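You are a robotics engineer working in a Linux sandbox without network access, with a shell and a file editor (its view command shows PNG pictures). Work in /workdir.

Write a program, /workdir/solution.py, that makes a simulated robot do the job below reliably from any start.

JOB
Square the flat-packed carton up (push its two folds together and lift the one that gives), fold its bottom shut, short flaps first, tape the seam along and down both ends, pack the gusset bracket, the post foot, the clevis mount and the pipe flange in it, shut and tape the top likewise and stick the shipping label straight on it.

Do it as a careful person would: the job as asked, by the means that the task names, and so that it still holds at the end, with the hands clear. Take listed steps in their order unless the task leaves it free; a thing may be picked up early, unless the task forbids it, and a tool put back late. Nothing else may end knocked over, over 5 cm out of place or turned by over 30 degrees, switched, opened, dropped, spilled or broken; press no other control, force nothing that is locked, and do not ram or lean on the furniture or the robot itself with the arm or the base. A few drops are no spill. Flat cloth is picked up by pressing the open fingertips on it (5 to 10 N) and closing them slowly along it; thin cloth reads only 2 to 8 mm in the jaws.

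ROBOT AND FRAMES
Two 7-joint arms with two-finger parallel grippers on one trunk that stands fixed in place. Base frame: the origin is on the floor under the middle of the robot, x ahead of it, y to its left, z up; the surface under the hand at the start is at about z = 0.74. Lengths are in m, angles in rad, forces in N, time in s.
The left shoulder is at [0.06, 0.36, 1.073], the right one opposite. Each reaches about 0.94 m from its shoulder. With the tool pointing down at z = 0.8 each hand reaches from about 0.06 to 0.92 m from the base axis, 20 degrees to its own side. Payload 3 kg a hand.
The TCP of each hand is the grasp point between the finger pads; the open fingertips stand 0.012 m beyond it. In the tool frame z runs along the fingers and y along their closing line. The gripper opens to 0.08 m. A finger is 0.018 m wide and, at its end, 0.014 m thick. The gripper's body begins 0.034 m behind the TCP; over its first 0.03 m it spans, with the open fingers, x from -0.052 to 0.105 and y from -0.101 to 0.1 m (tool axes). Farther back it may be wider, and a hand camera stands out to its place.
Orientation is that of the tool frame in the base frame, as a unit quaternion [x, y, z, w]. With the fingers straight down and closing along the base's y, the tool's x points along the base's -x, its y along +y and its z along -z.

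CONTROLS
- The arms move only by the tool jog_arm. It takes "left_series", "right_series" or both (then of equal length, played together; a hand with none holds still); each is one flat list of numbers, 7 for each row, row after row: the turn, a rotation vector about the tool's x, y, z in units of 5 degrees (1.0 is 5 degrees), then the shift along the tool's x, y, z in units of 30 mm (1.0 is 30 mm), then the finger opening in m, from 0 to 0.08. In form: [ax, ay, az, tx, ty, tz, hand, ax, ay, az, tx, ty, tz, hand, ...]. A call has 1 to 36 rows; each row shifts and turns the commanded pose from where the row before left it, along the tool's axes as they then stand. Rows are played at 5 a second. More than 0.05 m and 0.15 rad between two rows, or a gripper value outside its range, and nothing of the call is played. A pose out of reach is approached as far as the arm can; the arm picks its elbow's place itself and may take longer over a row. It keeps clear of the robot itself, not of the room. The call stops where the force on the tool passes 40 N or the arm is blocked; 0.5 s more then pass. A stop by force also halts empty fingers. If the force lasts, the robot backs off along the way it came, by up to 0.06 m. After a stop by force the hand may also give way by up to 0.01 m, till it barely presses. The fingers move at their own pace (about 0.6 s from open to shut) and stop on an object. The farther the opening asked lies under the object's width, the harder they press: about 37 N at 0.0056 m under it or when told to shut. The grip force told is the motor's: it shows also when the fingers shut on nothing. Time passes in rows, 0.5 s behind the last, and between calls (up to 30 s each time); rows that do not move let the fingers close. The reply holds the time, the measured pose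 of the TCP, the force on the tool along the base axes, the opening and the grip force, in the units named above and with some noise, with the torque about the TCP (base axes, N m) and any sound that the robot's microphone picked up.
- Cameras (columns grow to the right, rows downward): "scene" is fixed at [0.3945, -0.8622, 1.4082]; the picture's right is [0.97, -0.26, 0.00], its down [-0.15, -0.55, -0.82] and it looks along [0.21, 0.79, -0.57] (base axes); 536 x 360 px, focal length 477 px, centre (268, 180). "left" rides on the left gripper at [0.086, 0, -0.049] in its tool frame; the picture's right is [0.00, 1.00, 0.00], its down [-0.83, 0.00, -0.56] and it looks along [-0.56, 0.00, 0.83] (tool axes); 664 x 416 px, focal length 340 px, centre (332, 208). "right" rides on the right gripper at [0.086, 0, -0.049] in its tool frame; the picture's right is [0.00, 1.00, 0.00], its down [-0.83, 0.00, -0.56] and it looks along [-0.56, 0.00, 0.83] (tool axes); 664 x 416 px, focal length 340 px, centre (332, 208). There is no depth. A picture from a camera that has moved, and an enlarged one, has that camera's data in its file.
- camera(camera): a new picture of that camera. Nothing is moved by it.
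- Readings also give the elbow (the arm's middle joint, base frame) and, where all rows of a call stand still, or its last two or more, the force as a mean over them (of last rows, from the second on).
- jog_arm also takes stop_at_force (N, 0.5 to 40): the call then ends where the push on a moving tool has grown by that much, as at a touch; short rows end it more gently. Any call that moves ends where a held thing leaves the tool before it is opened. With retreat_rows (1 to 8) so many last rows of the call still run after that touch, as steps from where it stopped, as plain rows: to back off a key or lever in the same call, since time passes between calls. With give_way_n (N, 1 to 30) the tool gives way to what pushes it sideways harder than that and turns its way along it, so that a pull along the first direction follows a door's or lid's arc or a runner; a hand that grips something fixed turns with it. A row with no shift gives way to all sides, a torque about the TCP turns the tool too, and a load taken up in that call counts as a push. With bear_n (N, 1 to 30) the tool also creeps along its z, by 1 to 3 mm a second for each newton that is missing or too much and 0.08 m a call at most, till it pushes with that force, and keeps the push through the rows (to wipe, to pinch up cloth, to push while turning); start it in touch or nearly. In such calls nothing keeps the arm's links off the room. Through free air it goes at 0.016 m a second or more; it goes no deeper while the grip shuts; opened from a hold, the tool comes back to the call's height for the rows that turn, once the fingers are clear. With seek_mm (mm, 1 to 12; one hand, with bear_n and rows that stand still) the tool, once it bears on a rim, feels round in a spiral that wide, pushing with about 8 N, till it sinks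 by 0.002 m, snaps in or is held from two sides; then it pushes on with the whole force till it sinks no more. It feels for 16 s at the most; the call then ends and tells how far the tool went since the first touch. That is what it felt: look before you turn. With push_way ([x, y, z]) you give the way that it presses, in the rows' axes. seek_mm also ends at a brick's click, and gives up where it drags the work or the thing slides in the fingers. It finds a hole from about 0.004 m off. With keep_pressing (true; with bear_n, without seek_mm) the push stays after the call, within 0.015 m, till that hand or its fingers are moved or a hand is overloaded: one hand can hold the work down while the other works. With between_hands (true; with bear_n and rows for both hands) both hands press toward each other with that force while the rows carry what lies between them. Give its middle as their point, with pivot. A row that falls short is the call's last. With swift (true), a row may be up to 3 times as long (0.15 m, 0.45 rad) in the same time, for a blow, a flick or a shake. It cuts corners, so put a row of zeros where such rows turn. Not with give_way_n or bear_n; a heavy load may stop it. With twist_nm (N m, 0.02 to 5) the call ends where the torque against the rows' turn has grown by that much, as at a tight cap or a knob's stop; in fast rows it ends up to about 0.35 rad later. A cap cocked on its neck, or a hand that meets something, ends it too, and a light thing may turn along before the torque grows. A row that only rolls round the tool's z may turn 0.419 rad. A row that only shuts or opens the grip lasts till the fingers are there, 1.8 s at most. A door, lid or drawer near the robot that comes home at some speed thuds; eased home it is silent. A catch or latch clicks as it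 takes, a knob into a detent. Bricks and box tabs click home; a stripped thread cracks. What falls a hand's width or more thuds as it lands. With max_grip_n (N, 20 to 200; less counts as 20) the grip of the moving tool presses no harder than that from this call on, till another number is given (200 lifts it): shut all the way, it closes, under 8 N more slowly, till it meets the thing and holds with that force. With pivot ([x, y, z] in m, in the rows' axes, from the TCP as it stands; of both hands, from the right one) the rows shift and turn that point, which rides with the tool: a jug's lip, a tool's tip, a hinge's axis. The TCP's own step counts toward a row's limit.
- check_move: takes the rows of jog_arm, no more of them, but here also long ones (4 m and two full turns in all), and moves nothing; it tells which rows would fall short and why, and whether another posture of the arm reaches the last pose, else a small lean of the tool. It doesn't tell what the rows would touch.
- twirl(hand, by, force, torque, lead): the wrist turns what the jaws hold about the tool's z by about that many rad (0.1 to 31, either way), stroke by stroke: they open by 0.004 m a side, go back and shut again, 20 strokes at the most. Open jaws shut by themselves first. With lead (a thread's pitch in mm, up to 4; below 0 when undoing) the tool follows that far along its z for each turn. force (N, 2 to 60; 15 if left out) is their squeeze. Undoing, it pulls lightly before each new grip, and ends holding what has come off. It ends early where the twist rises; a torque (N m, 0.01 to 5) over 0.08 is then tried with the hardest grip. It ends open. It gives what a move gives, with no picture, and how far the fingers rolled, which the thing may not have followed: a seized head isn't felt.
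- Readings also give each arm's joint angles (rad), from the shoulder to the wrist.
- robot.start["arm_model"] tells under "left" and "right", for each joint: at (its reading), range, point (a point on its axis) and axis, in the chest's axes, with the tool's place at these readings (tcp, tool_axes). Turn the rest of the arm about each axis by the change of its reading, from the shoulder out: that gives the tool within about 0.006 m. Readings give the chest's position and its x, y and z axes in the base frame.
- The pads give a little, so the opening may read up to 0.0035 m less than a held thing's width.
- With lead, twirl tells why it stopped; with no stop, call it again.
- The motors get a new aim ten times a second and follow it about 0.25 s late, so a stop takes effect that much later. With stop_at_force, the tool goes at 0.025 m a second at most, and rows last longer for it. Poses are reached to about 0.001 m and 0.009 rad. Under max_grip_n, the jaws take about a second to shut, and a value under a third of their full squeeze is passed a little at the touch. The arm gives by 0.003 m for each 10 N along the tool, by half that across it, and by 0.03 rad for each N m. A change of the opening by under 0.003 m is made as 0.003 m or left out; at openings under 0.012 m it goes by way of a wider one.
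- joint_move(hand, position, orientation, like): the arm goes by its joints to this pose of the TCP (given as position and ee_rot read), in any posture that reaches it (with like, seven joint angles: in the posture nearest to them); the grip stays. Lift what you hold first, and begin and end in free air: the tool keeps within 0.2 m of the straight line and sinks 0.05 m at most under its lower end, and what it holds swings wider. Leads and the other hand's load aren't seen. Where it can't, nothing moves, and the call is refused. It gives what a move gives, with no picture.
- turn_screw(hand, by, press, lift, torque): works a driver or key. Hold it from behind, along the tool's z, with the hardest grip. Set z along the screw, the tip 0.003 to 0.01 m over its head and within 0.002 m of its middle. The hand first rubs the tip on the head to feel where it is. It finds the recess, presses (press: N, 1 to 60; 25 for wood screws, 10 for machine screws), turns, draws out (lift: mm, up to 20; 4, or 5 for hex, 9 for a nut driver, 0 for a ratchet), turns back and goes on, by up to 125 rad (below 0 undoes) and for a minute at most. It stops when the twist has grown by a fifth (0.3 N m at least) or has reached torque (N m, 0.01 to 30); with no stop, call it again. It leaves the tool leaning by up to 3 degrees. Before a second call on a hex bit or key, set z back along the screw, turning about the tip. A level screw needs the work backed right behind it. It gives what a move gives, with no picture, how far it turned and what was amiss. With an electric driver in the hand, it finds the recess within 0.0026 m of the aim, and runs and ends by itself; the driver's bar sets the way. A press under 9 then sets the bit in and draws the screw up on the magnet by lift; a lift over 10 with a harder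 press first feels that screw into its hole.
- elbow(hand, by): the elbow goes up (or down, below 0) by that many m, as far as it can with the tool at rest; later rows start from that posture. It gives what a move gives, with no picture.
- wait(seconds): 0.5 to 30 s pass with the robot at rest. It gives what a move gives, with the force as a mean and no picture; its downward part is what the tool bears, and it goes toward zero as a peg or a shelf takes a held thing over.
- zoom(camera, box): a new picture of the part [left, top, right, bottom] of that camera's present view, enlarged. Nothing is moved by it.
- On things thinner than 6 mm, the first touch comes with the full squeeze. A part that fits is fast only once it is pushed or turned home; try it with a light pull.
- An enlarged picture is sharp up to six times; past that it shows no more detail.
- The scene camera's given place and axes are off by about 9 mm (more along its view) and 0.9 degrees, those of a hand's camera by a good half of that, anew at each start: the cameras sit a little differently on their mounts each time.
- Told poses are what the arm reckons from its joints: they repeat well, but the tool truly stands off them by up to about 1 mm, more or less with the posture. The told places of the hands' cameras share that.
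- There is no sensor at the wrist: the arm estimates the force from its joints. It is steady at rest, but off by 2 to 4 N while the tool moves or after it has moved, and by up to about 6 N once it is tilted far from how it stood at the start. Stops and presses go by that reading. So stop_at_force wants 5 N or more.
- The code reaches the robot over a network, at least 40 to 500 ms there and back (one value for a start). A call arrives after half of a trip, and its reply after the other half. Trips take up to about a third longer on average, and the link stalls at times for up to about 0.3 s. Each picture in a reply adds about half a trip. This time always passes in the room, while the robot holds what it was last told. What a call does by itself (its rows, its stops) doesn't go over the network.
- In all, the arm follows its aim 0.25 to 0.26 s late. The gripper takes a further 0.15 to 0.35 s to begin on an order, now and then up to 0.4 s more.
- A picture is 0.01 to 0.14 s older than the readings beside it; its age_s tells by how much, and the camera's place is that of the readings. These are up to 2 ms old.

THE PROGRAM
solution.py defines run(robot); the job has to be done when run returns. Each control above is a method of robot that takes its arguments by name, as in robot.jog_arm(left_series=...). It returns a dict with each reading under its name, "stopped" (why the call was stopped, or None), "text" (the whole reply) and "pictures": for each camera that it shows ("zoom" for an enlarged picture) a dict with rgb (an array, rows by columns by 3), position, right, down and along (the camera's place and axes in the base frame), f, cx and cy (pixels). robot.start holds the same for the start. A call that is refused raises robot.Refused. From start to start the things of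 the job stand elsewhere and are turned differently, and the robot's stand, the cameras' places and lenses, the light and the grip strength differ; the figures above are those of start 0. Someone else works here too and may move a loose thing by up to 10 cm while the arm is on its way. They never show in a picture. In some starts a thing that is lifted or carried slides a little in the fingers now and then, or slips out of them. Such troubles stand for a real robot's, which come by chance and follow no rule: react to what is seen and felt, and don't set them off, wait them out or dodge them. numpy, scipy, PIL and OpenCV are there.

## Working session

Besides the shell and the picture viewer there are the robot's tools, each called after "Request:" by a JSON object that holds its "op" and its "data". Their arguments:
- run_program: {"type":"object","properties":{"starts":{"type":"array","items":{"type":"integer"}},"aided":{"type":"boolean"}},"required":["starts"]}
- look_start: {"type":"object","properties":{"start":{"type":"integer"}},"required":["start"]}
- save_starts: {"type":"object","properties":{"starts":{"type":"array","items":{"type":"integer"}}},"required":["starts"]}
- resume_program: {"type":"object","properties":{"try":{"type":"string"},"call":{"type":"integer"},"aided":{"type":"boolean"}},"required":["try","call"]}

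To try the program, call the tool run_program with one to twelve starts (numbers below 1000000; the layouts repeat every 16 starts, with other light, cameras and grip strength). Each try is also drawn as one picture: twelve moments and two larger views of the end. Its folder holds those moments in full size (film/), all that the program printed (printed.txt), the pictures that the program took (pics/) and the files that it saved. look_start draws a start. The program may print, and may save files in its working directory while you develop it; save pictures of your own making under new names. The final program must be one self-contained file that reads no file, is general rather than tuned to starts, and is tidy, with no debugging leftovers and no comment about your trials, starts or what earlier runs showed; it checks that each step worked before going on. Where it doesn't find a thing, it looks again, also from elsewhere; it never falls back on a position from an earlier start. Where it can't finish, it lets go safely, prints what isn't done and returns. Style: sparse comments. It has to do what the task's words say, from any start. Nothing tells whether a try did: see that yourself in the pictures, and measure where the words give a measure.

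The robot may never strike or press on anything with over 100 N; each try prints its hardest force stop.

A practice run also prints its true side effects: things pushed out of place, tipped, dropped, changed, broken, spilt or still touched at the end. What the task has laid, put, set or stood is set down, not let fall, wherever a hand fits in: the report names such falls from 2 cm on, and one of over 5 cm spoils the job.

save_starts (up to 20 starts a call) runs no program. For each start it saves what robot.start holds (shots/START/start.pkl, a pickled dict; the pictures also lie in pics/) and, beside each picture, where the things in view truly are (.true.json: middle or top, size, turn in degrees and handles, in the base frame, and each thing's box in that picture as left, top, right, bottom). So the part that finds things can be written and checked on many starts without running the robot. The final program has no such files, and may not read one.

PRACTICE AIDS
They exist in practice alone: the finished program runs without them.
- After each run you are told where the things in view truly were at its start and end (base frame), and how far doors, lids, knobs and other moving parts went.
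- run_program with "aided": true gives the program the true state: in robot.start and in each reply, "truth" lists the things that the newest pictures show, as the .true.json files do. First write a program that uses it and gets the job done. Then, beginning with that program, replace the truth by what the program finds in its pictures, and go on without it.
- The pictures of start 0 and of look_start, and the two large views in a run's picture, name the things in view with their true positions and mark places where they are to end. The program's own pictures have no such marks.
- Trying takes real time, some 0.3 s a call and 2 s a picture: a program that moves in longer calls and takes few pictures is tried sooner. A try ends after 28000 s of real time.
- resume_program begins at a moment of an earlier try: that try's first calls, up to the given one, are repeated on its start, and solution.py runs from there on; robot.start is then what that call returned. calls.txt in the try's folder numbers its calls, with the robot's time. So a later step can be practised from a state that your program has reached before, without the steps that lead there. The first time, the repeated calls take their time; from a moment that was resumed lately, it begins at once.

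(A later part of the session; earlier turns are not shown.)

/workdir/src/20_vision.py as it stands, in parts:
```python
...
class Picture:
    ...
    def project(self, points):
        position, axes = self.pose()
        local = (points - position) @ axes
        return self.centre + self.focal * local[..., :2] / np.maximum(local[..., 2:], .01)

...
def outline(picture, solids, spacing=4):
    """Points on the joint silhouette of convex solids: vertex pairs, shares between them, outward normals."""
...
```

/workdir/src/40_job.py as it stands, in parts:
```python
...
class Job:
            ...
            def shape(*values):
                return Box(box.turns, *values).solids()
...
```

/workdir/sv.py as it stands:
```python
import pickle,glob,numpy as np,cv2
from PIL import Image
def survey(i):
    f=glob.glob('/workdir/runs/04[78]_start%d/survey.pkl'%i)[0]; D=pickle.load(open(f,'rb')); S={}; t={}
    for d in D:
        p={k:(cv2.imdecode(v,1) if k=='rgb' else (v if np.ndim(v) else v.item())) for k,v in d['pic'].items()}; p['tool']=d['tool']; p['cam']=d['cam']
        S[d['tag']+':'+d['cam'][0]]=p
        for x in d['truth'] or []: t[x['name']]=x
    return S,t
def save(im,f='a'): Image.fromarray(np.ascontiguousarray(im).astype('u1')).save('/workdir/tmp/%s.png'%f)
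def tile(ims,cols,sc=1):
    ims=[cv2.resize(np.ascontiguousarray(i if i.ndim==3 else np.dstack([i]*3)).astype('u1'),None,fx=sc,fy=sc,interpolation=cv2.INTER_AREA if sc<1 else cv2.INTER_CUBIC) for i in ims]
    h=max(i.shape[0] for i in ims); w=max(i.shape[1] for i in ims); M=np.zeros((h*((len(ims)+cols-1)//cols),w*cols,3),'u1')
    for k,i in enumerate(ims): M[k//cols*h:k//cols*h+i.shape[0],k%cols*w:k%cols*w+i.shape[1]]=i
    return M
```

```bash
cd /workdir && cat runs/049_start5/log.txt | cut -c1-260
```

```text
0 t0 survey
22 t34 look_for_parts 0.4040000000000002 {'clev': ([0.68, 0.214], [1.0, -0.0]), 'guss': ([0.489, 0.012], [2.0, -0.0]), 'pipe': ([0.577, 0.102], [2.0, -0.0]), 'post': ([0.558, 0.196], [2.0, 1.0])}
22 t34 survey 0.4040000000000002 {'clev': ([0.68, 0.214], [1.0, -0.0]), 'guss': ([0.489, 0.012], [2.0, -0.0]), 'pipe': ([0.577, 0.102], [2.0, -0.0]), 'post': ([0.558, 0.196], [2.0, 1.0])}
22 t34 park clevis mount
22 t34 take_part clevis mount (np.float64(-179.99999999999997), 0, 0.006, 0.008)
30 t48   > stopped in row 4 (left hand): changed by as much as was asked;  now lies on the row's line, as far along as th
32 t51 !! take_part the clevis mount is not gripped
32 t51  took clevis mount opening 0.036 [0.75] (array([-0.,  0., 34.]), -8.0, 0, 3)
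32 t51 !! park the clevis mount is not gripped
40 t67 look_for_parts 0.4040000000000002 {'clev': ([0.68, 0.214], [1.0, -0.0]), 'guss': ([0.489, 0.012], [2.0, -0.0]), 'post': ([0.558, 0.195], [2.0, -0.0]), 'pipe': ([0.577, 0.102], [2.0, -0.0])}
40 t67 park clevis mount
40 t67 take_part clevis mount (np.float64(-180.0), 0, 0.006, 0.008)
49 t82  took clevis mount opening 0.0276 [0.76] (array([ 0.,  0., 23.]), -8.0, 0, 2)
53 t89   > stopped in row 6 (left hand): changed by as much as was asked;  now lies on the row's line, as far along as th
55 t92 park gusset bracket
55 t92 take_part gusset bracket (np.float64(-180.00000000000003), 0, 0, 0.02)
65 t109  took gusset bracket opening 0.0477 [0.64] (array([29., -1., 19.]), 154.0, 0, 2)
69 t116   > stopped in row 6 (left hand): changed by as much as was asked;  now lies on the row's line, as far along as th
71 t119 slide_flat
88 t151 look_at_lying [  0.46   -0.05  -64.098   1.802] [0.99] | C[ 0.506 -0.145  0.742] y-64 t0 lw:2 
88 t151 slide_flat
105 t182 look_at_lying [  0.417  -0.074 -49.952   1.767] [1.0] | C[ 0.484 -0.154  0.742] y-50 t0 lw:2 
105 t182 slide_flat
122 t215 look_at_lying [  0.402  -0.087 -44.283   1.761] [0.99] | C[ 0.476 -0.161  0.742] y-44 t0 lw:2 
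122 t215 unfold
129 t229   F go 1002 [-11  11   4] [ 13 -10   0]
140 t251 look_at_lying [  0.405  -0.09  -44.188  31.581] [0.81] | C[ 0.48  -0.163  0.742] y-44 t0 bw:148 lw:32 
140 t251 stand_up
148 t271   > stopped in row 8 (right hand): changed by as much as was asked;  now lies on the row's line, as far along as t
158 t286 look_at_box 0 [ 0.587  -0.1879] [-31  38   1   2   1  -1] [0.83] | C[ 0.512 -0.2    0.866] y-30 t90 bB:-2 bw:142 lw:38 rw:38 
158 t286 shear
176 t321 look_at_box 0 [ 0.5868 -0.1728] [-27  87   0  -1   0  -3] [0.78] | C[ 0.548 -0.238  0.866] y-27 t90 bB:-2 bw:94 lw:86 rw:86 
176 t321 spread (90, -90) 110
191 t351 look_at_box 0 [ 0.5913 -0.1774] [-26  83  -1  -1 -54 -53] [0.88] | C[ 0.549 -0.241  0.866] y-26 t90 bB:-53 bw:98 fB:-55 lw:82 rw:82 
191 t351 fold_short_flaps
196 t364   > stopped in row 18 (left hand): passed its limit at 41 N (the readings are from after the stop);  is now the me
196 t364 !! fold_short_flaps stopped in row 18 (left hand): the force on the tool passed its limit at 41 N (the readings are from after the stop); the commanded pose is now the measured one
204 t374 look_at_box 0 [ 0.589  -0.1821] [-20  84  41  41 -54 -53] [0.9] | C[ 0.556 -0.251  0.866] y-19 t90 bB:-53 bw:97 fB:-55 lB:41 lw:83 rB:40 rw:83 
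205 t376 fold_short_flaps
219 t402 look_at_box 0 [ 0.5888 -0.1818] [-18  88  65  61 -54 -53] [0.87] | C[ 0.563 -0.254  0.866] y-17 t90 bB:-53 bw:93 fB:-55 lB:61 lw:87 rB:61 rw:87 
219 t402 shut_and_tape
236 t444 follow_box 0 [ 0.5895 -0.1826] [-14  88  90  90  90  90] [0.84] | C[ 0.57  -0.26   0.866] y-14 t90 bB:90 bw:93 fB:90 lB:90 lw:87 rB:90 
236 t444 take_gun
247 t462 run_tape
250 t472   > heard: rip
251 t475   > heard: rip, rip
252 t478   > heard: rip
253 t481   > heard: rip, rip
256 t493   > heard: rip, rip, rip, rip
259 t504   > heard: snap
262 t509 put_gun_back (array([ 0.55777221, -0.54604302,  0.769     ]), array([[-0.99621689, -0.08690175,  0.        ],
       [-0.08690175,  0.99621689,  0.        ],
       [ 0.        ,  0.        , -1.        ]]))
267 t525   > stopped in row 7 (right hand): changed by as much as was asked;  now lies on the row's line, as far along as t
277 t538 look_at_box 0 [ 0.5909 -0.1856] [-14  89  90  90  85  85] [0.76] | C[ 0.57  -0.259  0.866] y-14 t90 bB:90 bw:93 fB:90 lB:90 lw:87 rB:90 rw:87 
277 t538 quarter_turn
296 t584 look_at_box 1 [ 0.5815 -0.1736] [-24  93   5   0   1  -1] [0.26] | C[ 0.549 -0.246  0.848] y65 t87 bB:90 bw:93 fB:90 lB:90 lw:87 
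296 t584 quarter_turn
306 t612   F go 1286 [5 3 7] [ -8 -11   5]
315 t628 look_at_box 2 [ 0.5791 -0.1768] [-26  94   1  -1   2   2] [0.72] | C[ 0.549 -0.247  0.792] y154 t90 bw:93 rB:90 rw:87 
315 t628 spread (90, -90) 135
330 t653 look_at_box 2 [ 0.5792 -0.1761] [-26  94   1   0 -68 -70] [0.87] | C[ 0.549 -0.247  0.792] y155 t90 bt:-70 bw:93 ft:-68 rB:90 rw:87 
330 t653 spread (180, 0) 135
344 t676 look_at_box 2 [ 0.5813 -0.176 ] [-28  93 -68 -70 -68 -70] [0.86] | C[ 0.548 -0.246  0.792] y152 t90 bt:-69 bw:93 ft:-68 lt:-70 rB:90 rt:-68 rw:87 
344 t676 pack_part post foot
344 t676 take_part post foot (np.float64(-270.0), 15, 0, 0.02)
353 t689  took post foot opening 0.0298 [0.64] (array([-6., -0., 18.]), -58.0, 0, 2)
354 t689 follow_box 2 [ 0.5805 -0.1764] [-28  93 -68 -70 -68 -70] [0.87] | C[ 0.548 -0.246  0.792] y152 t90 bB:90 bt:-69 bw:93 ft:-68 rB:90 rt:-68 rw:87 
358 t699   > stopped in row 13 (left hand): changed by as much as was asked;  now lies on the row's line, as far along as t
360 t702 pack_part gusset bracket
360 t702 park gusset bracket
360 t702 !! park there is no room to grip the gusset bracket
360 t702 !! pack_part there is no room to grip the gusset bracket
368 t716 look_for_parts 0.4040000000000002 {'clev': ([0.51, 0.135], [1.0, -0.0]), 'guss': ([0.48, 0.06], [1.0, 0.0]), 'pipe': ([0.577, 0.102], [2.0, -0.0])}
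368 t716 pack_part gusset bracket
368 t716 park gusset bracket
368 t716 !! park there is no room to grip the gusset bracket
368 t716 !! pack_part there is no room to grip the gusset bracket
375 t728 look_for_parts 0.4040000000000002 {'clev': ([0.51, 0.135], [1.0, -0.0]), 'guss': ([0.48, 0.06], [1.0, 0.0]), 'pipe': ([0.578, 0.102], [3.0, -0.0])}
375 t728 pack_part gusset bracket
375 t728 park gusset bracket
375 t728 !! park there is no room to grip the gusset bracket
375 t728 !! pack_part there is no room to grip the gusset bracket
382 t741 look_for_parts 0.4040000000000002 {'clev': ([0.51, 0.135], [1.0, -0.0]), 'guss': ([0.48, 0.06], [1.0, 0.0]), 'pipe': ([0.577, 0.102], [2.0, -0.0])}
382 t741 pack_part gusset bracket
382 t741 park gusset bracket
382 t741 !! park there is no room to grip the gusset bracket
382 t741 !! pack_part there is no room to grip the gusset bracket
389 t754 look_for_parts 0.4040000000000002 {'clev': ([0.51, 0.135], [1.0, -0.0]), 'guss': ([0.48, 0.061], [1.0, 1.0]), 'pipe': ([0.577, 0.102], [2.0, -0.0])}
389 t754 pack_part gusset bracket
389 t754 park gusset bracket
389 t754 !! park there is no room to grip the gusset bracket
389 t754 !! pack_part there is no room to grip the gusset bracket
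390 t757 STOPPED there is no room to grip the gusset bracket
```

```bash
cd /workdir && for s in 2 14; do echo == $s; cat runs/049_start$s/log.txt | cut -c1-260; done; echo == 10; cat runs/049_start10/log.txt | cut -c1-260 | head -30; cat m.py last.sh
```

```text
== 2
0 t0 survey
22 t30 look_for_parts 0.5450000000000004 {'clev': ([0.768, 0.07], [-2.0, 2.0]), 'pipe': ([0.743, 0.154], [-1.0, 2.0]), 'post': ([0.633, 0.139], [-3.0, 3.0]), 'guss': ([0.657, 0.038], [-2.0, -1.0])}
22 t30 survey 0.5450000000000004 {'clev': ([0.768, 0.07], [-2.0, 2.0]), 'pipe': ([0.743, 0.154], [-1.0, 2.0]), 'post': ([0.633, 0.139], [-3.0, 3.0]), 'guss': ([0.657, 0.038], [-2.0, -1.0])}
22 t30 park gusset bracket
22 t30 take_part gusset bracket (np.float64(-359.99999999999994), 0, 0, 0.02)
31 t44  took gusset bracket opening 0.0477 [0.36] (array([-29.,  -1.,  19.]), -94.0, 0, 2)
35 t51   > stopped in row 6 (left hand): changed by as much as was asked;  now lies on the row's line, as far along as th
37 t54 slide_flat
53 t80 look_at_lying [  0.576  -0.07  -67.088   1.707] [0.99] | C[ 0.619 -0.168  0.742] y-67 t0 lw:2 rw:2 
53 t80 slide_flat
70 t107 look_at_lying [  0.541  -0.09  -57.156   1.898] [0.99] | C[ 0.6   -0.179  0.742] y-57 t0 lw:2 
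70 t107 slide_flat
87 t130 look_at_lying [  0.527  -0.099 -51.971   1.84 ] [0.99] | C[ 0.594 -0.183  0.742] y-52 t0 lw:2 
87 t130 unfold
94 t146   F go 1002 [-9 11  3] [  7 -11   2]
105 t170 look_at_lying [  0.529  -0.101 -52.23   32.927] [0.96] | C[ 0.595 -0.185  0.742] y-52 t0 bw:147 lw:33 
105 t170 stand_up
113 t190   > stopped in row 8 (right hand): changed by as much as was asked;  now lies on the row's line, as far along as t
123 t203 look_at_box 0 [ 0.6327 -0.169 ] [-31  42  -1   2   1  -1] [0.83] | C[ 0.559 -0.184  0.866] y-30 t90 bw:140 lw:40 rw:40 
123 t203 shear
141 t239 look_at_box 0 [ 0.6308 -0.1543] [-29  88  -1  -1   0  -1] [0.79] | C[ 0.592 -0.22   0.866] y-28 t90 bw:94 lw:86 rw:86 
141 t239 spread (90, -90) 110
156 t265 look_at_box 0 [ 0.634  -0.1552] [-27  82  -3  -2 -54 -54] [0.88] | C[ 0.589 -0.217  0.866] y-27 t90 bB:-54 bw:100 fB:-55 lw:80 rw:80 
156 t265 fold_short_flaps
162 t279   > stopped in row 18 (right hand): passed its limit at 47 N (the readings are from after the stop);  is now the m
162 t279 !! fold_short_flaps stopped in row 18 (right hand): the force on the tool passed its limit at 47 N (the readings are from after the stop); the commanded pose is now the measured one
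170 t288 look_at_box 0 [ 0.6317 -0.1592] [-21  85  42  42 -54 -54] [0.87] | C[ 0.598 -0.228  0.866] y-21 t90 bB:-53 bw:97 fB:-55 lB:42 lw:83 rB:41 rw:83 
171 t290 fold_short_flaps
185 t314 look_at_box 0 [ 0.6308 -0.1593] [-19  88  63  61 -54 -54] [0.83] | C[ 0.604 -0.231  0.866] y-19 t90 bB:-53 bw:93 fB:-54 lB:61 lw:87 rB:61 rw:87 
185 t314 shut_and_tape
202 t350 follow_box 0 [ 0.6339 -0.1588] [-17  88  90  90  90  90] [0.79] | C[ 0.613 -0.236  0.866] y-16 t90 bB:90 bw:93 fB:90 ft:2 lB:90 lw:87 rB:90 
202 t350 take_gun
213 t368 run_tape
214 t370   > right hand out of reach, approached as far as the arm can: row 7 (row 7: the arm is stretched; short by 0.02 m and 0.087 rad)
215 t371   > right hand out of reach, approached as far as the arm can: row 1 (row 1: the arm is stretched; short by 0.008 m and 0.035 rad)
216 t373   > right hand out of reach, approached as far as the arm can: row 2 (row 2: the arm is stretched; short by 0.003 m and 0.017 rad)
217 t374   > right hand out of reach, approached as far as the arm can: row 2 (row 2: the arm is stretched; short by 0.005 m and 0.0 rad)
218 t375   > right hand out of reach, approached as far as the arm can: row 2 (row 2: the arm is stretched; short by 0.005 m and 0.0 rad)
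218 t375 !! run_tape out of reach, approached as far as the arm can: row 2 (row 2: the arm is stretched; short by 0.005 m and 0.0 rad)
218 t375 put_gun_back (array([ 0.74685796, -0.54393056,  0.769     ]), array([[-0.99596226,  0.08977295,  0.        ],
       [ 0.08977295,  0.99596226,  0.        ],
       [ 0.        ,  0.        , -1.        ]]))
223 t394   > stopped in row 7 (right hand): changed by as much as was asked;  now lies on the row's line, as far along as t
225 t398 !! shut_and_tape out of reach, approached as far as the arm can: row 2 (row 2: the arm is stretched; short by 0.005 m and 0.0 rad)
225 t398 STOPPED out of reach, approached as far as the arm can: row 2 (row 2: the arm is stretched; short by 0.005 m and 0.0 rad)
== 14
0 t0 survey
22 t26 look_for_parts 0.35000000000000014 {'post': ([0.436, 0.19], [1.0, 0.0]), 'clev': ([0.52, 0.045], [-0.0, 1.0]), 'guss': ([0.39, 0.055], [1.0, -0.0]), 'pipe': ([0.547, 0.166], [0.0, 1.0])}
22 t26 survey 0.35000000000000014 {'post': ([0.436, 0.19], [1.0, 0.0]), 'clev': ([0.52, 0.045], [-0.0, 1.0]), 'guss': ([0.39, 0.055], [1.0, -0.0]), 'pipe': ([0.547, 0.166], [0.0, 1.0])}
22 t26 park gusset bracket
22 t26 take_part gusset bracket (np.float64(-180.00000000000006), 0, 0, 0.02)
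31 t40  took gusset bracket opening 0.0477 [0.73] (array([29., -1., 19.]), 108.0, 0, 2)
35 t46   > stopped in row 6 (left hand): changed by as much as was asked;  now lies on the row's line, as far along as th
37 t48 park clevis mount
37 t48 take_part clevis mount (np.float64(-179.99999999999994), 0, 0, 0.02)
47 t60  took clevis mount opening 0.0279 [0.8] (array([ 0., -1., 16.]), -106.0, 0, 2)
51 t68   > stopped in row 6 (left hand): changed by as much as was asked;  now lies on the row's line, as far along as th
53 t71 slide_flat
70 t103 look_at_lying [  0.462  -0.047 -67.062   1.941] [0.99] | C[ 0.502 -0.144  0.742] y-67 t0 lw:2 
70 t103 slide_flat
87 t134 look_at_lying [  0.421  -0.07  -51.971   1.86 ] [0.99] | C[ 0.486 -0.153  0.742] y-52 t0 lw:2 
87 t134 slide_flat
104 t166 look_at_lying [  0.405  -0.083 -45.695   1.748] [1.0] | C[ 0.478 -0.158  0.742] y-46 t0 lw:2 
104 t166 unfold
122 t201 look_at_lying [  0.41   -0.088 -45.694  31.114] [0.91] | C[ 0.483 -0.164  0.742] y-46 t0 bw:149 lw:31 
122 t201 stand_up
130 t222   > stopped in row 9 (right hand): changed by as much as was asked;  now lies on the row's line, as far along as t
140 t235 look_at_box 0 [ 0.5741 -0.188 ] [-31  36   0   2   0  -1] [0.81] | C[ 0.498 -0.197  0.866] y-30 t90 bw:144 lw:36 rw:36 
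140 t235 shear
158 t272 look_at_box 0 [ 0.5727 -0.1798] [-30  89   0  -1  -1   0] [0.9] | C[ 0.533 -0.246  0.866] y-29 t90 bw:92 lw:88 rw:88 
158 t272 spread (90, -90) 110
173 t302 look_at_box 0 [ 0.5731 -0.1818] [-29  85   0  -1 -54 -54] [0.88] | C[ 0.529 -0.245  0.866] y-29 t90 bB:-54 bw:96 fB:-55 lw:84 rw:84 
173 t302 fold_short_flaps
188 t327 look_at_box 0 [ 0.5729 -0.1826] [-28  88  62  61 -54 -54] [0.89] | C[ 0.533 -0.249  0.866] y-28 t90 bB:-54 bw:94 fB:-55 lB:61 lw:86 rB:62 rw:86 
188 t327 shut_and_tape
205 t371 follow_box 0 [ 0.5728 -0.1816] [-26  88  90  90  90  90] [0.78] | C[ 0.538 -0.254  0.866] y-26 t90 bB:90 bw:93 fB:90 ft:2 lB:90 lw:87 rB:90 
205 t371 take_gun
216 t391 run_tape
227 t430   > right hand out of reach, approached as far as the arm can: row 3 (row 3: the arm would meet the robot's body; short by 0.004 m and 0.0 rad)
228 t431   > right hand out of reach, approached as far as the arm can: row 1 (row 1: the arm would meet the robot's body; short by 0.003 m and 0.017 rad)
229 t433   > right hand out of reach, approached as far as the arm can: row 3 (row 3: the arm would meet the robot's body; short by 0.003 m and 0.017 rad)
230 t434   > right hand out of reach, approached as far as the arm can: row 1 (row 1: the arm would meet the robot's body; short by 0.003 m and 0.017 rad)
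231 t435   > right hand out of reach, approached as far as the arm can: row 3 (row 3: the arm would meet the robot's body; short by 0.003 m and 0.017 rad)
231 t435 !! run_tape out of reach, approached as far as the arm can: row 3 (row 3: the arm would meet the robot's body; short by 0.003 m and 0.017 rad)
231 t435 put_gun_back (array([ 0.5087415 , -0.54522227,  0.769     ]), array([[-0.99606551, -0.08861994,  0.        ],
       [-0.08861994,  0.99606551,  0.        ],
       [ 0.        ,  0.        , -1.        ]]))
233 t440   > right hand out of reach, approached as far as the arm can: row 12 (row 12: joint 5, 6 at its end (1 is at the shoulder); short by 0.012 m and 0.0 rad)
234 t441   > right hand out of reach, approached as far as the arm can: row 2 (row 2: joint 5, 6 at its end (1 is at the shoulder); short by 0.008 m and 0.017 rad)
235 t442   > right hand out of reach, approached as far as the arm can: row 2 (row 2: joint 5, 6 at its end (1 is at the shoulder); short by 0.005 m and 0.017 rad)
236 t444   > right hand out of reach, approached as far as the arm can: row 2 (row 2: joint 5, 6 at its end (1 is at the shoulder); short by 0.004 m and 0.017 rad)
237 t445   > right hand out of reach, approached as far as the arm can: row 2 (row 2: joint 5, 6 at its end (1 is at the shoulder); short by 0.004 m and 0.017 rad)
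237 t445 !! put_gun_back out of reach, approached as far as the arm can: row 2 (row 2: joint 5, 6 at its end (1 is at the shoulder); short by 0.004 m and 0.017 rad)
237 t445 !! shut_and_tape out of reach, approached as far as the arm can: row 2 (row 2: joint 5, 6 at its end (1 is at the shoulder); short by 0.004 m and 0.017 rad)
237 t445 STOPPED out of reach, approached as far as the arm can: row 2 (row 2: joint 5, 6 at its end (1 is at the shoulder); short by 0.004 m and 0.017 rad)
238 t446   > right hand out of reach, approached as far as the arm can: row 2 (row 2: joint 5, 6 at its end (1 is at the shoulder); short by 0.031 m and 0.017 rad)
238 t446 Traceback (most recent call last):
  File "solution.py", line 1475, in run
    job.hands.withdraw()
    ~~~~~~~~~~~~~~~~~~^^
  File "solution.py", line 670, in withdraw
    self.go(**ways)
    ~~~~~~~^^^^^^^^
  File "solution.py", line 612, in go
    return self.play(rows, options)
           ~~~~~~~~~^^^^^^^^^^^^^^^
  File "solution.py", line 632, in play
    raise Trouble(hitch[0] if hitch else self.reply['stopped'])
<run_path>.Trouble: out of reach, approached as far as the arm can: row 2 (row 2: joint 5, 6 at its end (1 is at the shoulder); short by 0.031 m and 0.017 rad)

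== 10
0 t0 survey
22 t32 look_for_parts 0.44600000000000023 {'clev': ([0.641, 0.018], [-1.0, -0.0]), 'post': ([0.511, 0.211], [-0.0, 1.0]), 'pipe': ([0.654, 0.166], [-1.0, -0.0]), 'guss': ([0.515, 0.027], [-2.0, -2.0])}
22 t32 survey 0.44600000000000023 {'clev': ([0.641, 0.018], [-1.0, -0.0]), 'post': ([0.511, 0.211], [-0.0, 1.0]), 'pipe': ([0.654, 0.166], [-1.0, -0.0]), 'guss': ([0.515, 0.027], [-2.0, -2.0])}
22 t32 park gusset bracket
22 t32 take_part gusset bracket (np.float64(-360.0), 0, 0, 0.02)
29 t43 !! take_part the gusset bracket is not where it was
29 t43  took gusset bracket opening 0.068 [0.35] (array([-30.,   0.,  49.]), -105.0, 0, 0)
29 t43 !! park the gusset bracket is not where it was
37 t57 look_for_parts 0.44600000000000023 {'clev': ([0.641, 0.018], [-1.0, -0.0]), 'post': ([0.511, 0.211], [-0.0, 1.0]), 'pipe': ([0.654, 0.166], [-1.0, -0.0]), 'guss': ([0.515, 0.026], [-2.0, -3.0])}
37 t57 park gusset bracket
37 t57 take_part gusset bracket (np.float64(-360.0), 0, 0, 0.02)
44 t67 !! take_part the gusset bracket is not where it was
44 t67  took gusset bracket opening 0.068 [0.34] (array([-30.,   1.,  49.]), -105.0, 0, 0)
44 t67 !! park the gusset bracket is not where it was
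52 t81 look_for_parts 0.44600000000000023 {'clev': ([0.641, 0.018], [-1.0, 0.0]), 'post': ([0.511, 0.211], [-0.0, 1.0]), 'pipe': ([0.654, 0.166], [-1.0, 0.0]), 'guss': ([0.515, 0.026], [-2.0, -3.0])}
52 t81 park gusset bracket
52 t81 take_part gusset bracket (np.float64(-360.00000000000006), 0, 0, 0.02)
59 t91 !! take_part the gusset bracket is not where it was
59 t91  took gusset bracket opening 0.068 [0.33] (array([-30.,   0.,  49.]), -105.0, 0, 0)
59 t91 !! park the gusset bracket is not where it was
67 t105 look_for_parts 0.44600000000000023 {'clev': ([0.641, 0.018], [-1.0, 0.0]), 'post': ([0.511, 0.211], [-0.0, 1.0]), 'pipe': ([0.654, 0.166], [-1.0, -0.0]), 'guss': ([0.515, 0.026], [-2.0, -3.0])}
67 t105 park gusset bracket
67 t105 take_part gusset bracket (np.float64(-360.00000000000006), 0, 0, 0.02)
74 t115 !! take_part the gusset bracket is not where it was
74 t115  took gusset bracket opening 0.068 [0.33] (array([-30.,   0.,  49.]), -105.0, 0, 0)
74 t115 !! park the gusset bracket is not where it was
82 t129 look_for_parts 0.44600000000000023 {'clev': ([0.641, 0.018], [-1.0, 0.0]), 'post': ([0.51, 0.211], [-1.0, 1.0]), 'pipe': ([0.654, 0.166], [-1.0, 0.0]), 'guss': ([0.515, 0.026], [-2.0, -3.0])}
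82 t129 park gusset bracket
82 t129 take_part gusset bracket (np.float64(-360.0), 0, 0, 0.02)
89 t140 !! take_part the gusset bracket is not where it was
#!/usr/bin/env python3
"""m.py out cols scale files... : montage"""
import sys
from PIL import Image, ImageDraw
out,cols,sc=sys.argv[1],int(sys.argv[2]),float(sys.argv[3])
fs=sys.argv[4:]
ims=[Image.open(f).convert('RGB') for f in fs]
ims=[i.resize((int(i.width*sc),int(i.height*sc)),Image.LANCZOS) for i in ims]
w=max(i.width for i in ims);h=max(i.height for i in ims)
M=Image.new('RGB',(w*cols,h*((len(ims)+cols-1)//cols)))
for k,i in enumerate(ims):
    ImageDraw.Draw(i).text((3,3),fs[k].split('/')[-1][:-4],fill=(255,255,0))
    M.paste(i,(k%cols*w,k//cols*h))
M.save(out); print(M.size)
#!/bin/bash
# last.sh pattern cols scale [n] : montage of the newest run's pictures
d=$(ls -d /workdir/runs/* | tail -1); [ -n "$RUN" ] && d=$(ls -d /workdir/runs/$RUN* | tail -1)
cd $d/pics; /workdir/m.py /workdir/tmp/a.png $2 $3 $(ls *.png | grep -E "$1" | grep -v ^000 | tail -${4:-40})
```

View /workdir/runs/049_start5/film.png

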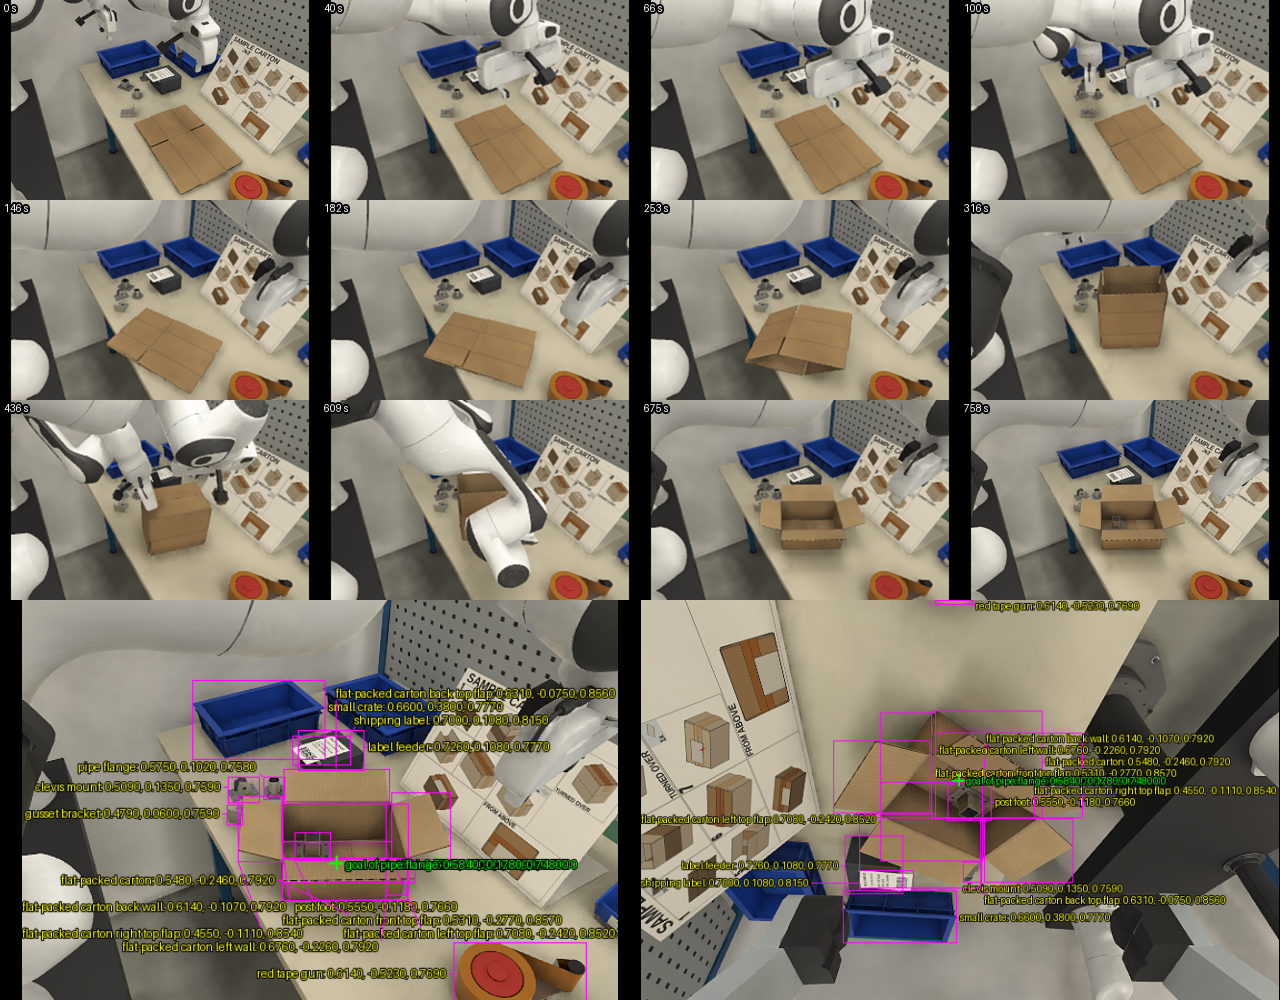

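```bash
cd /workdir && ls runs/049_start10/ runs/049_start10/pics | head -40; cat dv.py; cat mock.py
```

```text
runs/049_start10/:
calls.txt
film
film.png
log.txt
pics
printed.txt
shots.pkl
solution.py
states.pkl

runs/049_start10/pics:
000_left.json
000_left.png
000_right.json
000_right.png
000_scene.json
000_scene.png
004_left.json
004_left.png
008_right.json
008_right.png
012_left.json
012_left.png
015_left.json
015_left.png
019_left.json
019_left.png
023_right.json
023_right.png
027_right.json
027_right.png
032_left.json
032_left.png
036_left.json
036_left.png
042_left.json
042_left.png
046_left.json
046_left.png
import sys; sys.path.insert(0,'/workdir')
from sv import *
import time,glob
for f in sorted(glob.glob('/workdir/src/[12]*.py')): exec(open(f).read())
np.set_printoptions(suppress=True,linewidth=200)
def draw(p,solids,col=(255,0,255),im=None,sc=1):
    im=cv2.resize(p.rgb,None,fx=sc,fy=sc,interpolation=cv2.INTER_CUBIC) if im is None else im; a,b,s,n=outline(p,solids,3); V=np.vstack(solids)
    for u,v in (p.project(V[a]+(V[b]-V[a])*s)+.5)*sc-.5: cv2.circle(im,(int(round(u)),int(round(v))),1 if sc>1 else 0,col,-1)
    return im
def prep(i):
    S,t=survey(i); cams={'l':Camera(),'r':Camera()}
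    P={k:Picture(v,cams[k[-1]]) for k,v in S.items() if k[-1]!='s'}
    c=find_flat_carton([P['over:l'],P['over:r']],0)
    c,q=fit(lying_carton,c,[.02,.02,5],[P[k] for k in P if k[:-2] in('over','c0','c1')],Picture.card,(14,10,6,4,3,3),list(cams.values()))
    return P,t,c,q
"""offline reach/clearance check: mock.py [layouts]"""
import sys,glob,pickle,os
os.environ['OMP_NUM_THREADS']='1'
sys.path.insert(0,'/workdir'); from sv import survey
for f in sorted(glob.glob('/workdir/src/*.py')): exec(open(f).read())
cv2.setNumThreads(1); np.set_printoptions(suppress=True,linewidth=200)
FOOT=[.82,.86,1.01,.92,.88,.83,.97,.99,.97,.84,.89,.82,.82,.80,.77,.82]
START=pickle.load(open('/workdir/shots/0/start.pkl','rb'))
def scene(i):
    f='/workdir/tmp/scene%d.pkl'%i
    if not os.path.exists(f):
        S,t=survey(i); cams={'l':Camera(),'r':Camera()}; P={k:Picture(v,cams[k[-1]]) for k,v in S.items() if k[-1]!='s'}
        A=[P[k] for k in P if k[:-2] in('over','c0','c1')]; c=find_flat_carton([P['over:l'],P['over:r']],0)
        c,q=fit(lying_carton,c,[.02,.02,5],A,Picture.card,(14,10,6,4,3,3),list(cams.values())); L=[P[k] for k in ('over:l','side:l') if k in P]
        pickle.dump(dict(lying=c,edge=find_edge(A),crates=find_crates(A+L)&(MAP[...,0]>find_edge(A)),gun=find_gun([P['over:r'],P['c0:r']]),label=find_label(L),parts={n:vec(*t[n]['centre'][:2],t[n]['yaw']*(PARTS[n].period>0)) for n in PARTS}),open(f,'wb'))
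    return pickle.load(open(f,'rb'))
def segs(arm,q):
    x,R,P,A=arm.forward(q); fl=x-R[:,2]*.103
    return dict(upper=(P[1],P[3],.075),fore=(P[3],P[5],.075),wr=(P[5],P[6],.06),l7=(P[6],fl,.055),hand=(x-R[:,2]*.07-R[:,1]*.07,x-R[:,2]*.07+R[:,1]*.07,.032),cam=(x-R[:,2]*.06,x-R[:,2]*.06+R[:,0]*.09,.02))
TT=np.linspace(0,1,12)[:,None]
class Fake:
    Refused=ValueError
    def __init__(s,i):
        s.start=START; s.i=i; s.q={h:vec(*START[h+'_joint angles']) for h in HANDS}; s.g=dict(left=.08,right=.08); s.log={}; s.t=0; s.sw=dict(left=0,right=25); s.gun=None
    def bind(s,job): s.job=job; s.cmd={h:job.hands.pose(h) for h in HANDS}
    def note(s,what,v,lim):
        f=sys._getframe()
        while f and not (f.f_code.co_name in vars(Job) and f.f_code.co_name not in('attempt','seek','handle')): f=f.f_back
        j=s.job; k=(f.f_code.co_name if f else 'end')+('%d'%j.box.turns if j.box else ''),what
        if v<lim: s.log[k]=min(v,s.log.get(k,(9,))[0]),f.f_lineno if f and v<s.log.get(k,(9,))[0] else s.log.get(k,(0,0))[1]
    def check(s,hs):
        j=s.job; S={h:segs(j.hands.arms[h],s.q[h]) for h in HANDS}; pts={h:{k:(a+(b-a)*TT,r) for k,(a,b,r) in S[h].items()} for h in HANDS}
        s.note('arms',min(np.linalg.norm(a[:,None]-b[None],axis=2).min()-r-u for k,(a,r) in pts['left'].items() for m,(b,u) in pts['right'].items() if not(k in('hand','cam') and m in('hand','cam'))),.04)
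        s.note('hands',min(np.linalg.norm(a[:,None]-b[None],axis=2).min()-r-u for k,(a,r) in pts['left'].items() for m,(b,u) in pts['right'].items() if k in('hand','cam') and m in('hand','cam')),.005)
        for h in hs:
            p,R=s.cmd[h]; arm=j.hands.arms[h]; P=hand_points(s.g[h])@R.T+p
            P=np.vstack([P,(block((-.033,.033),(-.1,0,.1),[-.1])@R.T+p),(block([.105],(-.022,.022),[-.08])@R.T+p)]+[a+d*r for k,(a,r) in pts[h].items() if k in('fore','wr','l7') for d in(-Z,X,unit(X-Z))])
            if h=='right' and s.gun is not None: P=np.vstack([P,s.gun@R.T+p])
            for name,H in s.H.items():
                if name=='gun' and s.near_gun and h=='right': continue
                d=P[:,2]-H[cell(P)]; d=d[H[cell(P)]>TABLE+.005]
                if len(d): s.note(h[0]+'-'+name,d.min(),.004)
            m=(abs(P[:,1]+.25)<.25)&(P[:,2]<1.02)
            if m.any(): s.note(h[0]+'-poster',((FOOT[s.i]+(P[m,2]-.74)*.75-P[m,0])*.8).min(),.015)
            s.note(h[0]+'-j%d'%(abs(s.q[h][:,None]-arm.limits).min(1).argmin()+1),abs(s.q[h][:,None]-arm.limits).min()/10,.008); s.note(h[0]+'-straight',(s.q[h][3]-.35)/10,.02)
            if h=='left': s.note('elbow',.42-S[h]['upper'][1][1],0)
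    def reply(s):
        r=dict(stopped=None,text='')
        for h in HANDS: r.update({h+'_position':s.cmd[h][0],h+'_ee_rot':Rotation.from_matrix(s.cmd[h][1]).as_quat(),h+'_force':[0,0,0],h+'_opening':s.g[h]})
        return r
    def solve(s,h):
        arm=s.job.hands.arms[h]; q=s.q[h]; s.q[h],e=arm.approach(*s.cmd[h],q,s.sw[h])
        if e>.001:
            for sw in (s.sw[h],s.sw[h]+25):
                if e>.001: s.q[h],e=min((s.q[h],e),arm.posture(*s.cmd[h],sw),key=lambda r:r[1])
        s.note(h[0]+'-miss',-e,-.001)
    def jog_arm(s,**k):
        rows={h:np.reshape(k[h+'_series'],(-1,7)) for h in HANDS if h+'_series' in k}; n=len(next(iter(rows.values()))); s.t+=n*.2+.8
        for i in range(n):
            for h,r in rows.items():
                r=r[i]; assert np.linalg.norm(r[3:6])*.03<.05 and np.linalg.norm(r[:3])*5<8.59 and 0<=r[6]<=.08,r
                p,R=s.cmd[h]; s.cmd[h]=p+R@r[3:6]*.03,R@Rotation.from_rotvec(np.radians(r[:3]*5)).as_matrix(); s.g[h]=r[6]; s.solve(h)
            if i%2==0 or i==n-1: s.check(rows)
        return s.reply()
    def joint_move(s,hand,position,orientation,like):
        s.cmd[hand]=vec(*position),Rotation.from_quat(orientation).as_matrix(); s.q[hand]=vec(*like); s.sw[hand]=30 if sys._getframe(2).f_code.co_name=='take_label' else s.job.hands.arms[hand].swing; s.solve(hand); s.check([hand]); s.t+=4; return s.reply()
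Hands.holds=lambda *a:True; Hands.picture=lambda *a:None
def refit(solids,place,*a): return place,1.
class Mock(Job):
    def maps(s,without=None):
        none=s.crates&False; s.hands.robot.H=dict(crate=relief(s.crates,[]),feeder=relief(none,placed(FEEDER,*s.label)),gun=relief(none,placed(GUN,*s.gun)),parts=relief(none,[x for n,p in s.parts.items() if n!=without for x in placed(PARTS[n].solids,*p)]))
    def survey(s):
        s.__dict__.update(scene(s.hands.robot.i)); s.maps(); s.hands.robot.near_gun=False; s.hands.withdraw(); s.plan_places(); s.moved=[]
    def seek(s,what,find,views,pictures=()):
        s.hands.withdraw(views[0][0]); s.hands.view(*views[0]); return s.gun if 'gun' in what else s.label
    def handle(s,action,name): s.maps(name); a=s.parts[name].copy(); action(name); s.maps(); s.moved+=[(name[:4],a.round(2),s.parts[name].round(2))] if name in s.parts and apart(a,s.parts[name])>0 else []
    def look_at_lying(s,e): s.side_views(flat_middle(e)); s.lying=e
    def look_at_box(s,*e): s.side_views(at_height(e[0].centre,e[0].middle)); s.box=e[0]; s.hands.safe=1 if s.box.turns==2 else SAFE
    def follow_box(s,p): pass
    def take_gun(s):
        r=s.hands.robot; r.near_gun=True; x=Job.take_gun(s); p,R=r.cmd['right']; r.gun=(np.vstack(placed(GUN,*s.gun))-p)@R; return x
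    def put_gun_back(s,*a): Job.put_gun_back(s,*a); s.hands.robot.gun=None; s.hands.robot.near_gun=False
    def attempt(s,action,*a,**k): return action(*a)
def one(i):
    r=Fake(i); j=Mock(r); r.bind(j)
    try:
        for n,f in j.steps(): f()
    except Trouble as t: r.log[('TROUBLE',str(t))]=0,0
    return '%d t%d work%s moved %s\n   '%(i,r.t,j.work[:2].round(2),' '.join('%s(%.2f %.2f)>(%.2f %.2f)'%(m[0],*m[1][:2],*m[2][:2]) for m in j.moved))+', '.join('%s %s %d'%(*k,v[0]*1000) for k,v in r.log.items() if not re.search(SKIP,'%s %s'%k))
SKIP=os.environ.get('SKIP','take_label. l-feeder|fold_long_flaps. arms|lay_label2 arms|straight|-j[0-9]')
if __name__=='__main__':
    from multiprocessing import Pool
    for x in Pool(2).imap(one,[int(a) for a in sys.argv[1:]] or range(16)): print(x,flush=True)
```

```bash
cd /workdir && cat > sh.py <<'EOF'
"""load shots of a dev run"""
import sys,glob,pickle,os
sys.path.insert(0,'/workdir')
for f in sorted(glob.glob('/workdir/src/*.py')): exec(open(f).read())
np.set_printoptions(suppress=True,linewidth=200)
def alive(o):
    if isinstance(o,tuple) and len(o)==3 and isinstance(o[0],str) and o[0]=='OBJ':
        x=object.__new__(globals()[o[1]]); x.__dict__=alive(o[2]); return x
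    return {k:alive(v) for k,v in o.items()} if isinstance(o,dict) else o
def load(run):
    d=pickle.load(open(glob.glob('/workdir/runs/%s'%run)[0]+'/shots.pkl','rb')); cams=alive(d['cameras']); S={}
    for s in d['shots']:
        s['pic']['rgb']=cv2.imdecode(s['pic']['rgb'],1); S[s['n']]=s
        s['get']=lambda s=s: Picture({k:(float(v) if k in('f','cx','cy') else v) for k,v in s['pic'].items()},cams[s['cam']])
        s['T']={t['name']:t for t in s['truth'] or []}
    return S
def state(run,n):
    import zlib
    return alive(pickle.loads(zlib.decompress(pickle.load(open(glob.glob('/workdir/runs/%s'%run)[0]+'/states.pkl','rb'))[n][1])))
def draw(p,solids,col=(255,0,255),im=None):
    im=p.rgb.copy() if im is None else im; a,b,s,n=outline(p,solids,3); V=np.vstack(solids)
    for u,v in p.project(V[a]+(V[b]-V[a])*s): cv2.circle(im,(int(round(u)),int(round(v))),0,col,-1)
    return im
def show(ims,cols=2,sc=1):
    ims=[cv2.resize(np.dstack([np.clip(i*255,0,255).astype('u1')]*3) if i.ndim==2 else i,None,fx=sc,fy=sc,interpolation=cv2.INTER_AREA if sc<1 else cv2.INTER_CUBIC) for i in ims]
    h=max(i.shape[0] for i in ims); w=max(i.shape[1] for i in ims); M=np.zeros((h*((len(ims)+cols-1)//cols),w*cols,3),'u1')
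    for k,i in enumerate(ims): M[k//cols*h:k//cols*h+i.shape[0],k%cols*w:k%cols*w+i.shape[1]]=i
    cv2.imwrite('/workdir/tmp/a.png',M[...,::-1])
EOF
cat > tmp/t.py <<'EOF'
exec(open('/workdir/sh.py').read())
A=load('049_start10'); B=load('049_start5')
print([(n,s['cam'],s['where'][0]) for n,s in B.items() if 225<n<360])
show([A[26]['get']().rgb,A[29]['get']().rgb]+[B[n]['get']().rgb for n in B if 270<n<297 and n not in (272,273)][:4],2)
print([n for n in B if 270<n<297])
EOF
python3 tmp/t.py
```

```text
[(236, 'right', 'side_view'), (239, 'right', 'seek'), (243, 'right', 'take_gun'), (273, 'right', 'side_view'), (276, 'left', 'side_view'), (277, 'right', 'side_views'), (292, 'right', 'side_view'), (295, 'left', 'side_view'), (296, 'right', 'side_views'), (311, 'right', 'side_view'), (314, 'left', 'side_view'), (315, 'right', 'side_views'), (326, 'right', 'side_view'), (329, 'left', 'side_view'), (330, 'right', 'side_views'), (340, 'right', 'side_view'), (343, 'left', 'side_view'), (344, 'right', 'side_views'), (348, 'left', 'take_part'), (351, 'left', 'take_part'), (354, 'right', 'pack_part')]
[273, 276, 277, 292, 295, 296]
```

View /workdir/tmp/a.png

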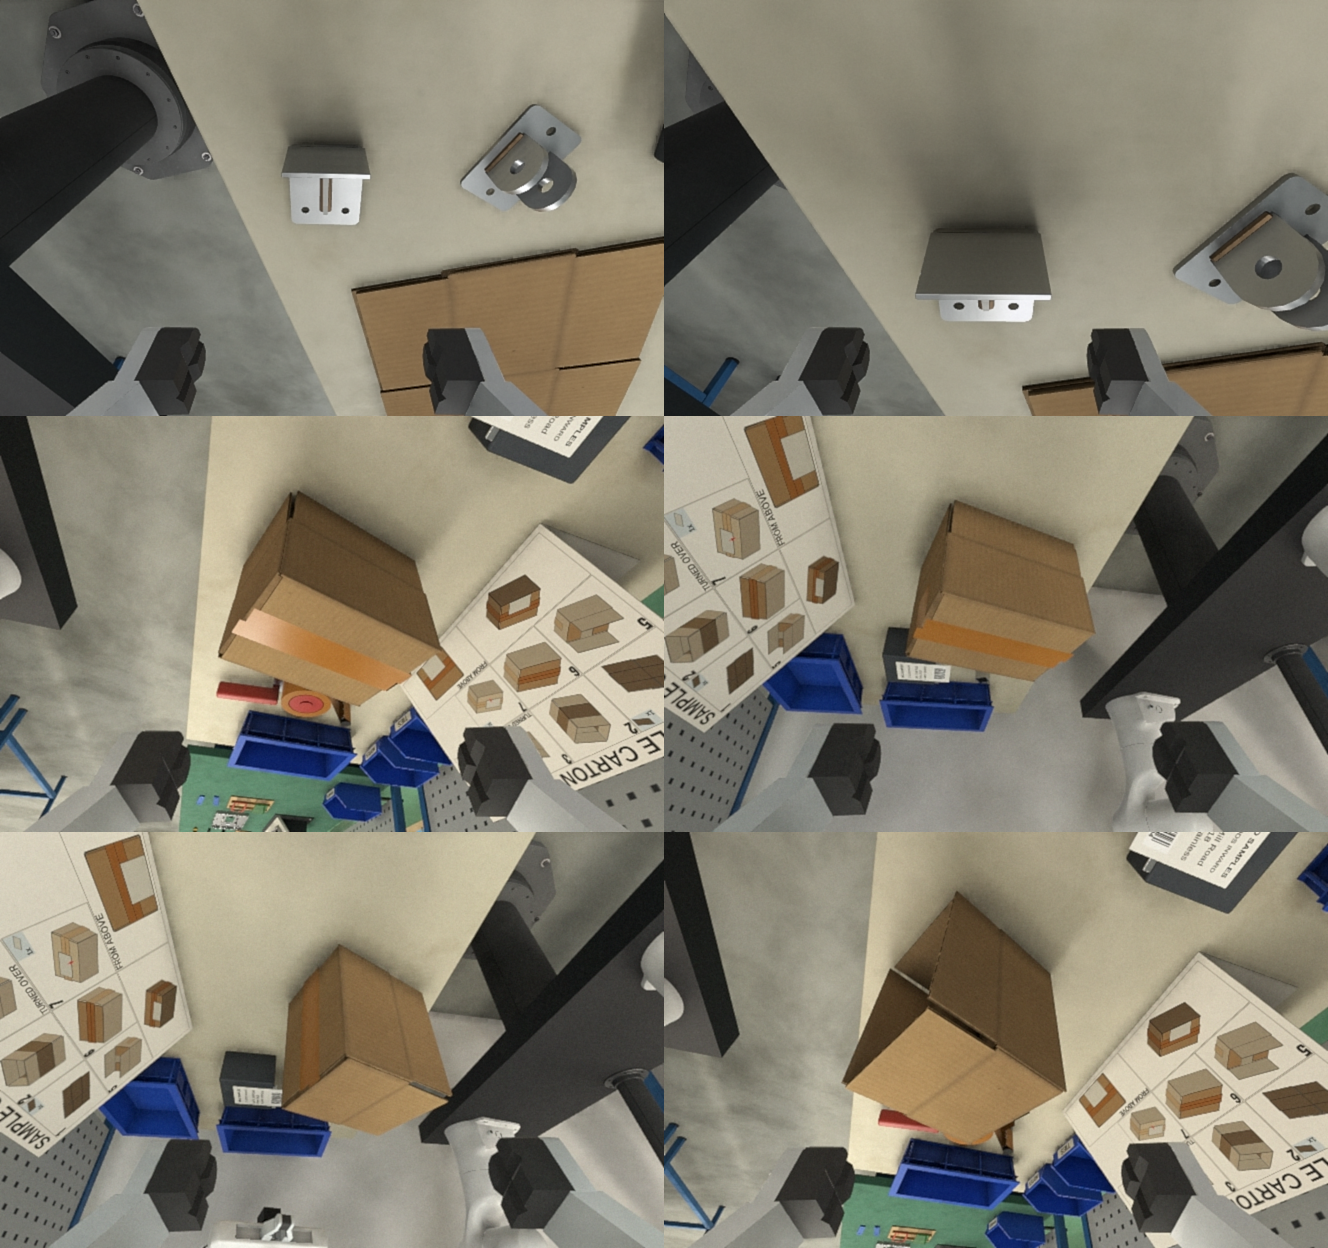

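```bash
cd /workdir && cat > tmp/t.py <<'EOF'
exec(open('/workdir/sh.py').read())
B=load('049_start5')
show([B[276]['get']().rgb[60:310,200:460],B[277]['get']().rgb[60:310,200:460],B[296]['get']().rgb[60:310,200:460],B[295]['get']().rgb[60:310,200:460],B[314]['get']().rgb[60:310,200:460],B[315]['get']().rgb[60:310,200:460]],3,2)
EOF
python3 tmp/t.py; grep -n "tape\|Tape" runs/049_start5/printed.txt | head; sed -n 255,275p runs/049_start5/calls.txt | cut -c1-200
```

```text
255 487.9 s jog_arm
256 493.4 s jog_arm
257 499.0 s jog_arm
258 501.7 s jog_arm
259 503.5 s jog_arm
260 505.2 s jog_arm
261 507.1 s jog_arm
262 508.6 s jog_arm
263 510.3 s jog_arm
264 514.4 s jog_arm
265 519.5 s jog_arm
266 522.7 s jog_arm
267 525.0 s jog_arm
268 526.6 s jog_arm
269 528.1 s jog_arm
270 529.7 s jog_arm
271 533.2 s joint_move
272 534.7 s jog_arm
273 534.8 s camera
274 537.3 s joint_move
275 538.4 s jog_arm
```

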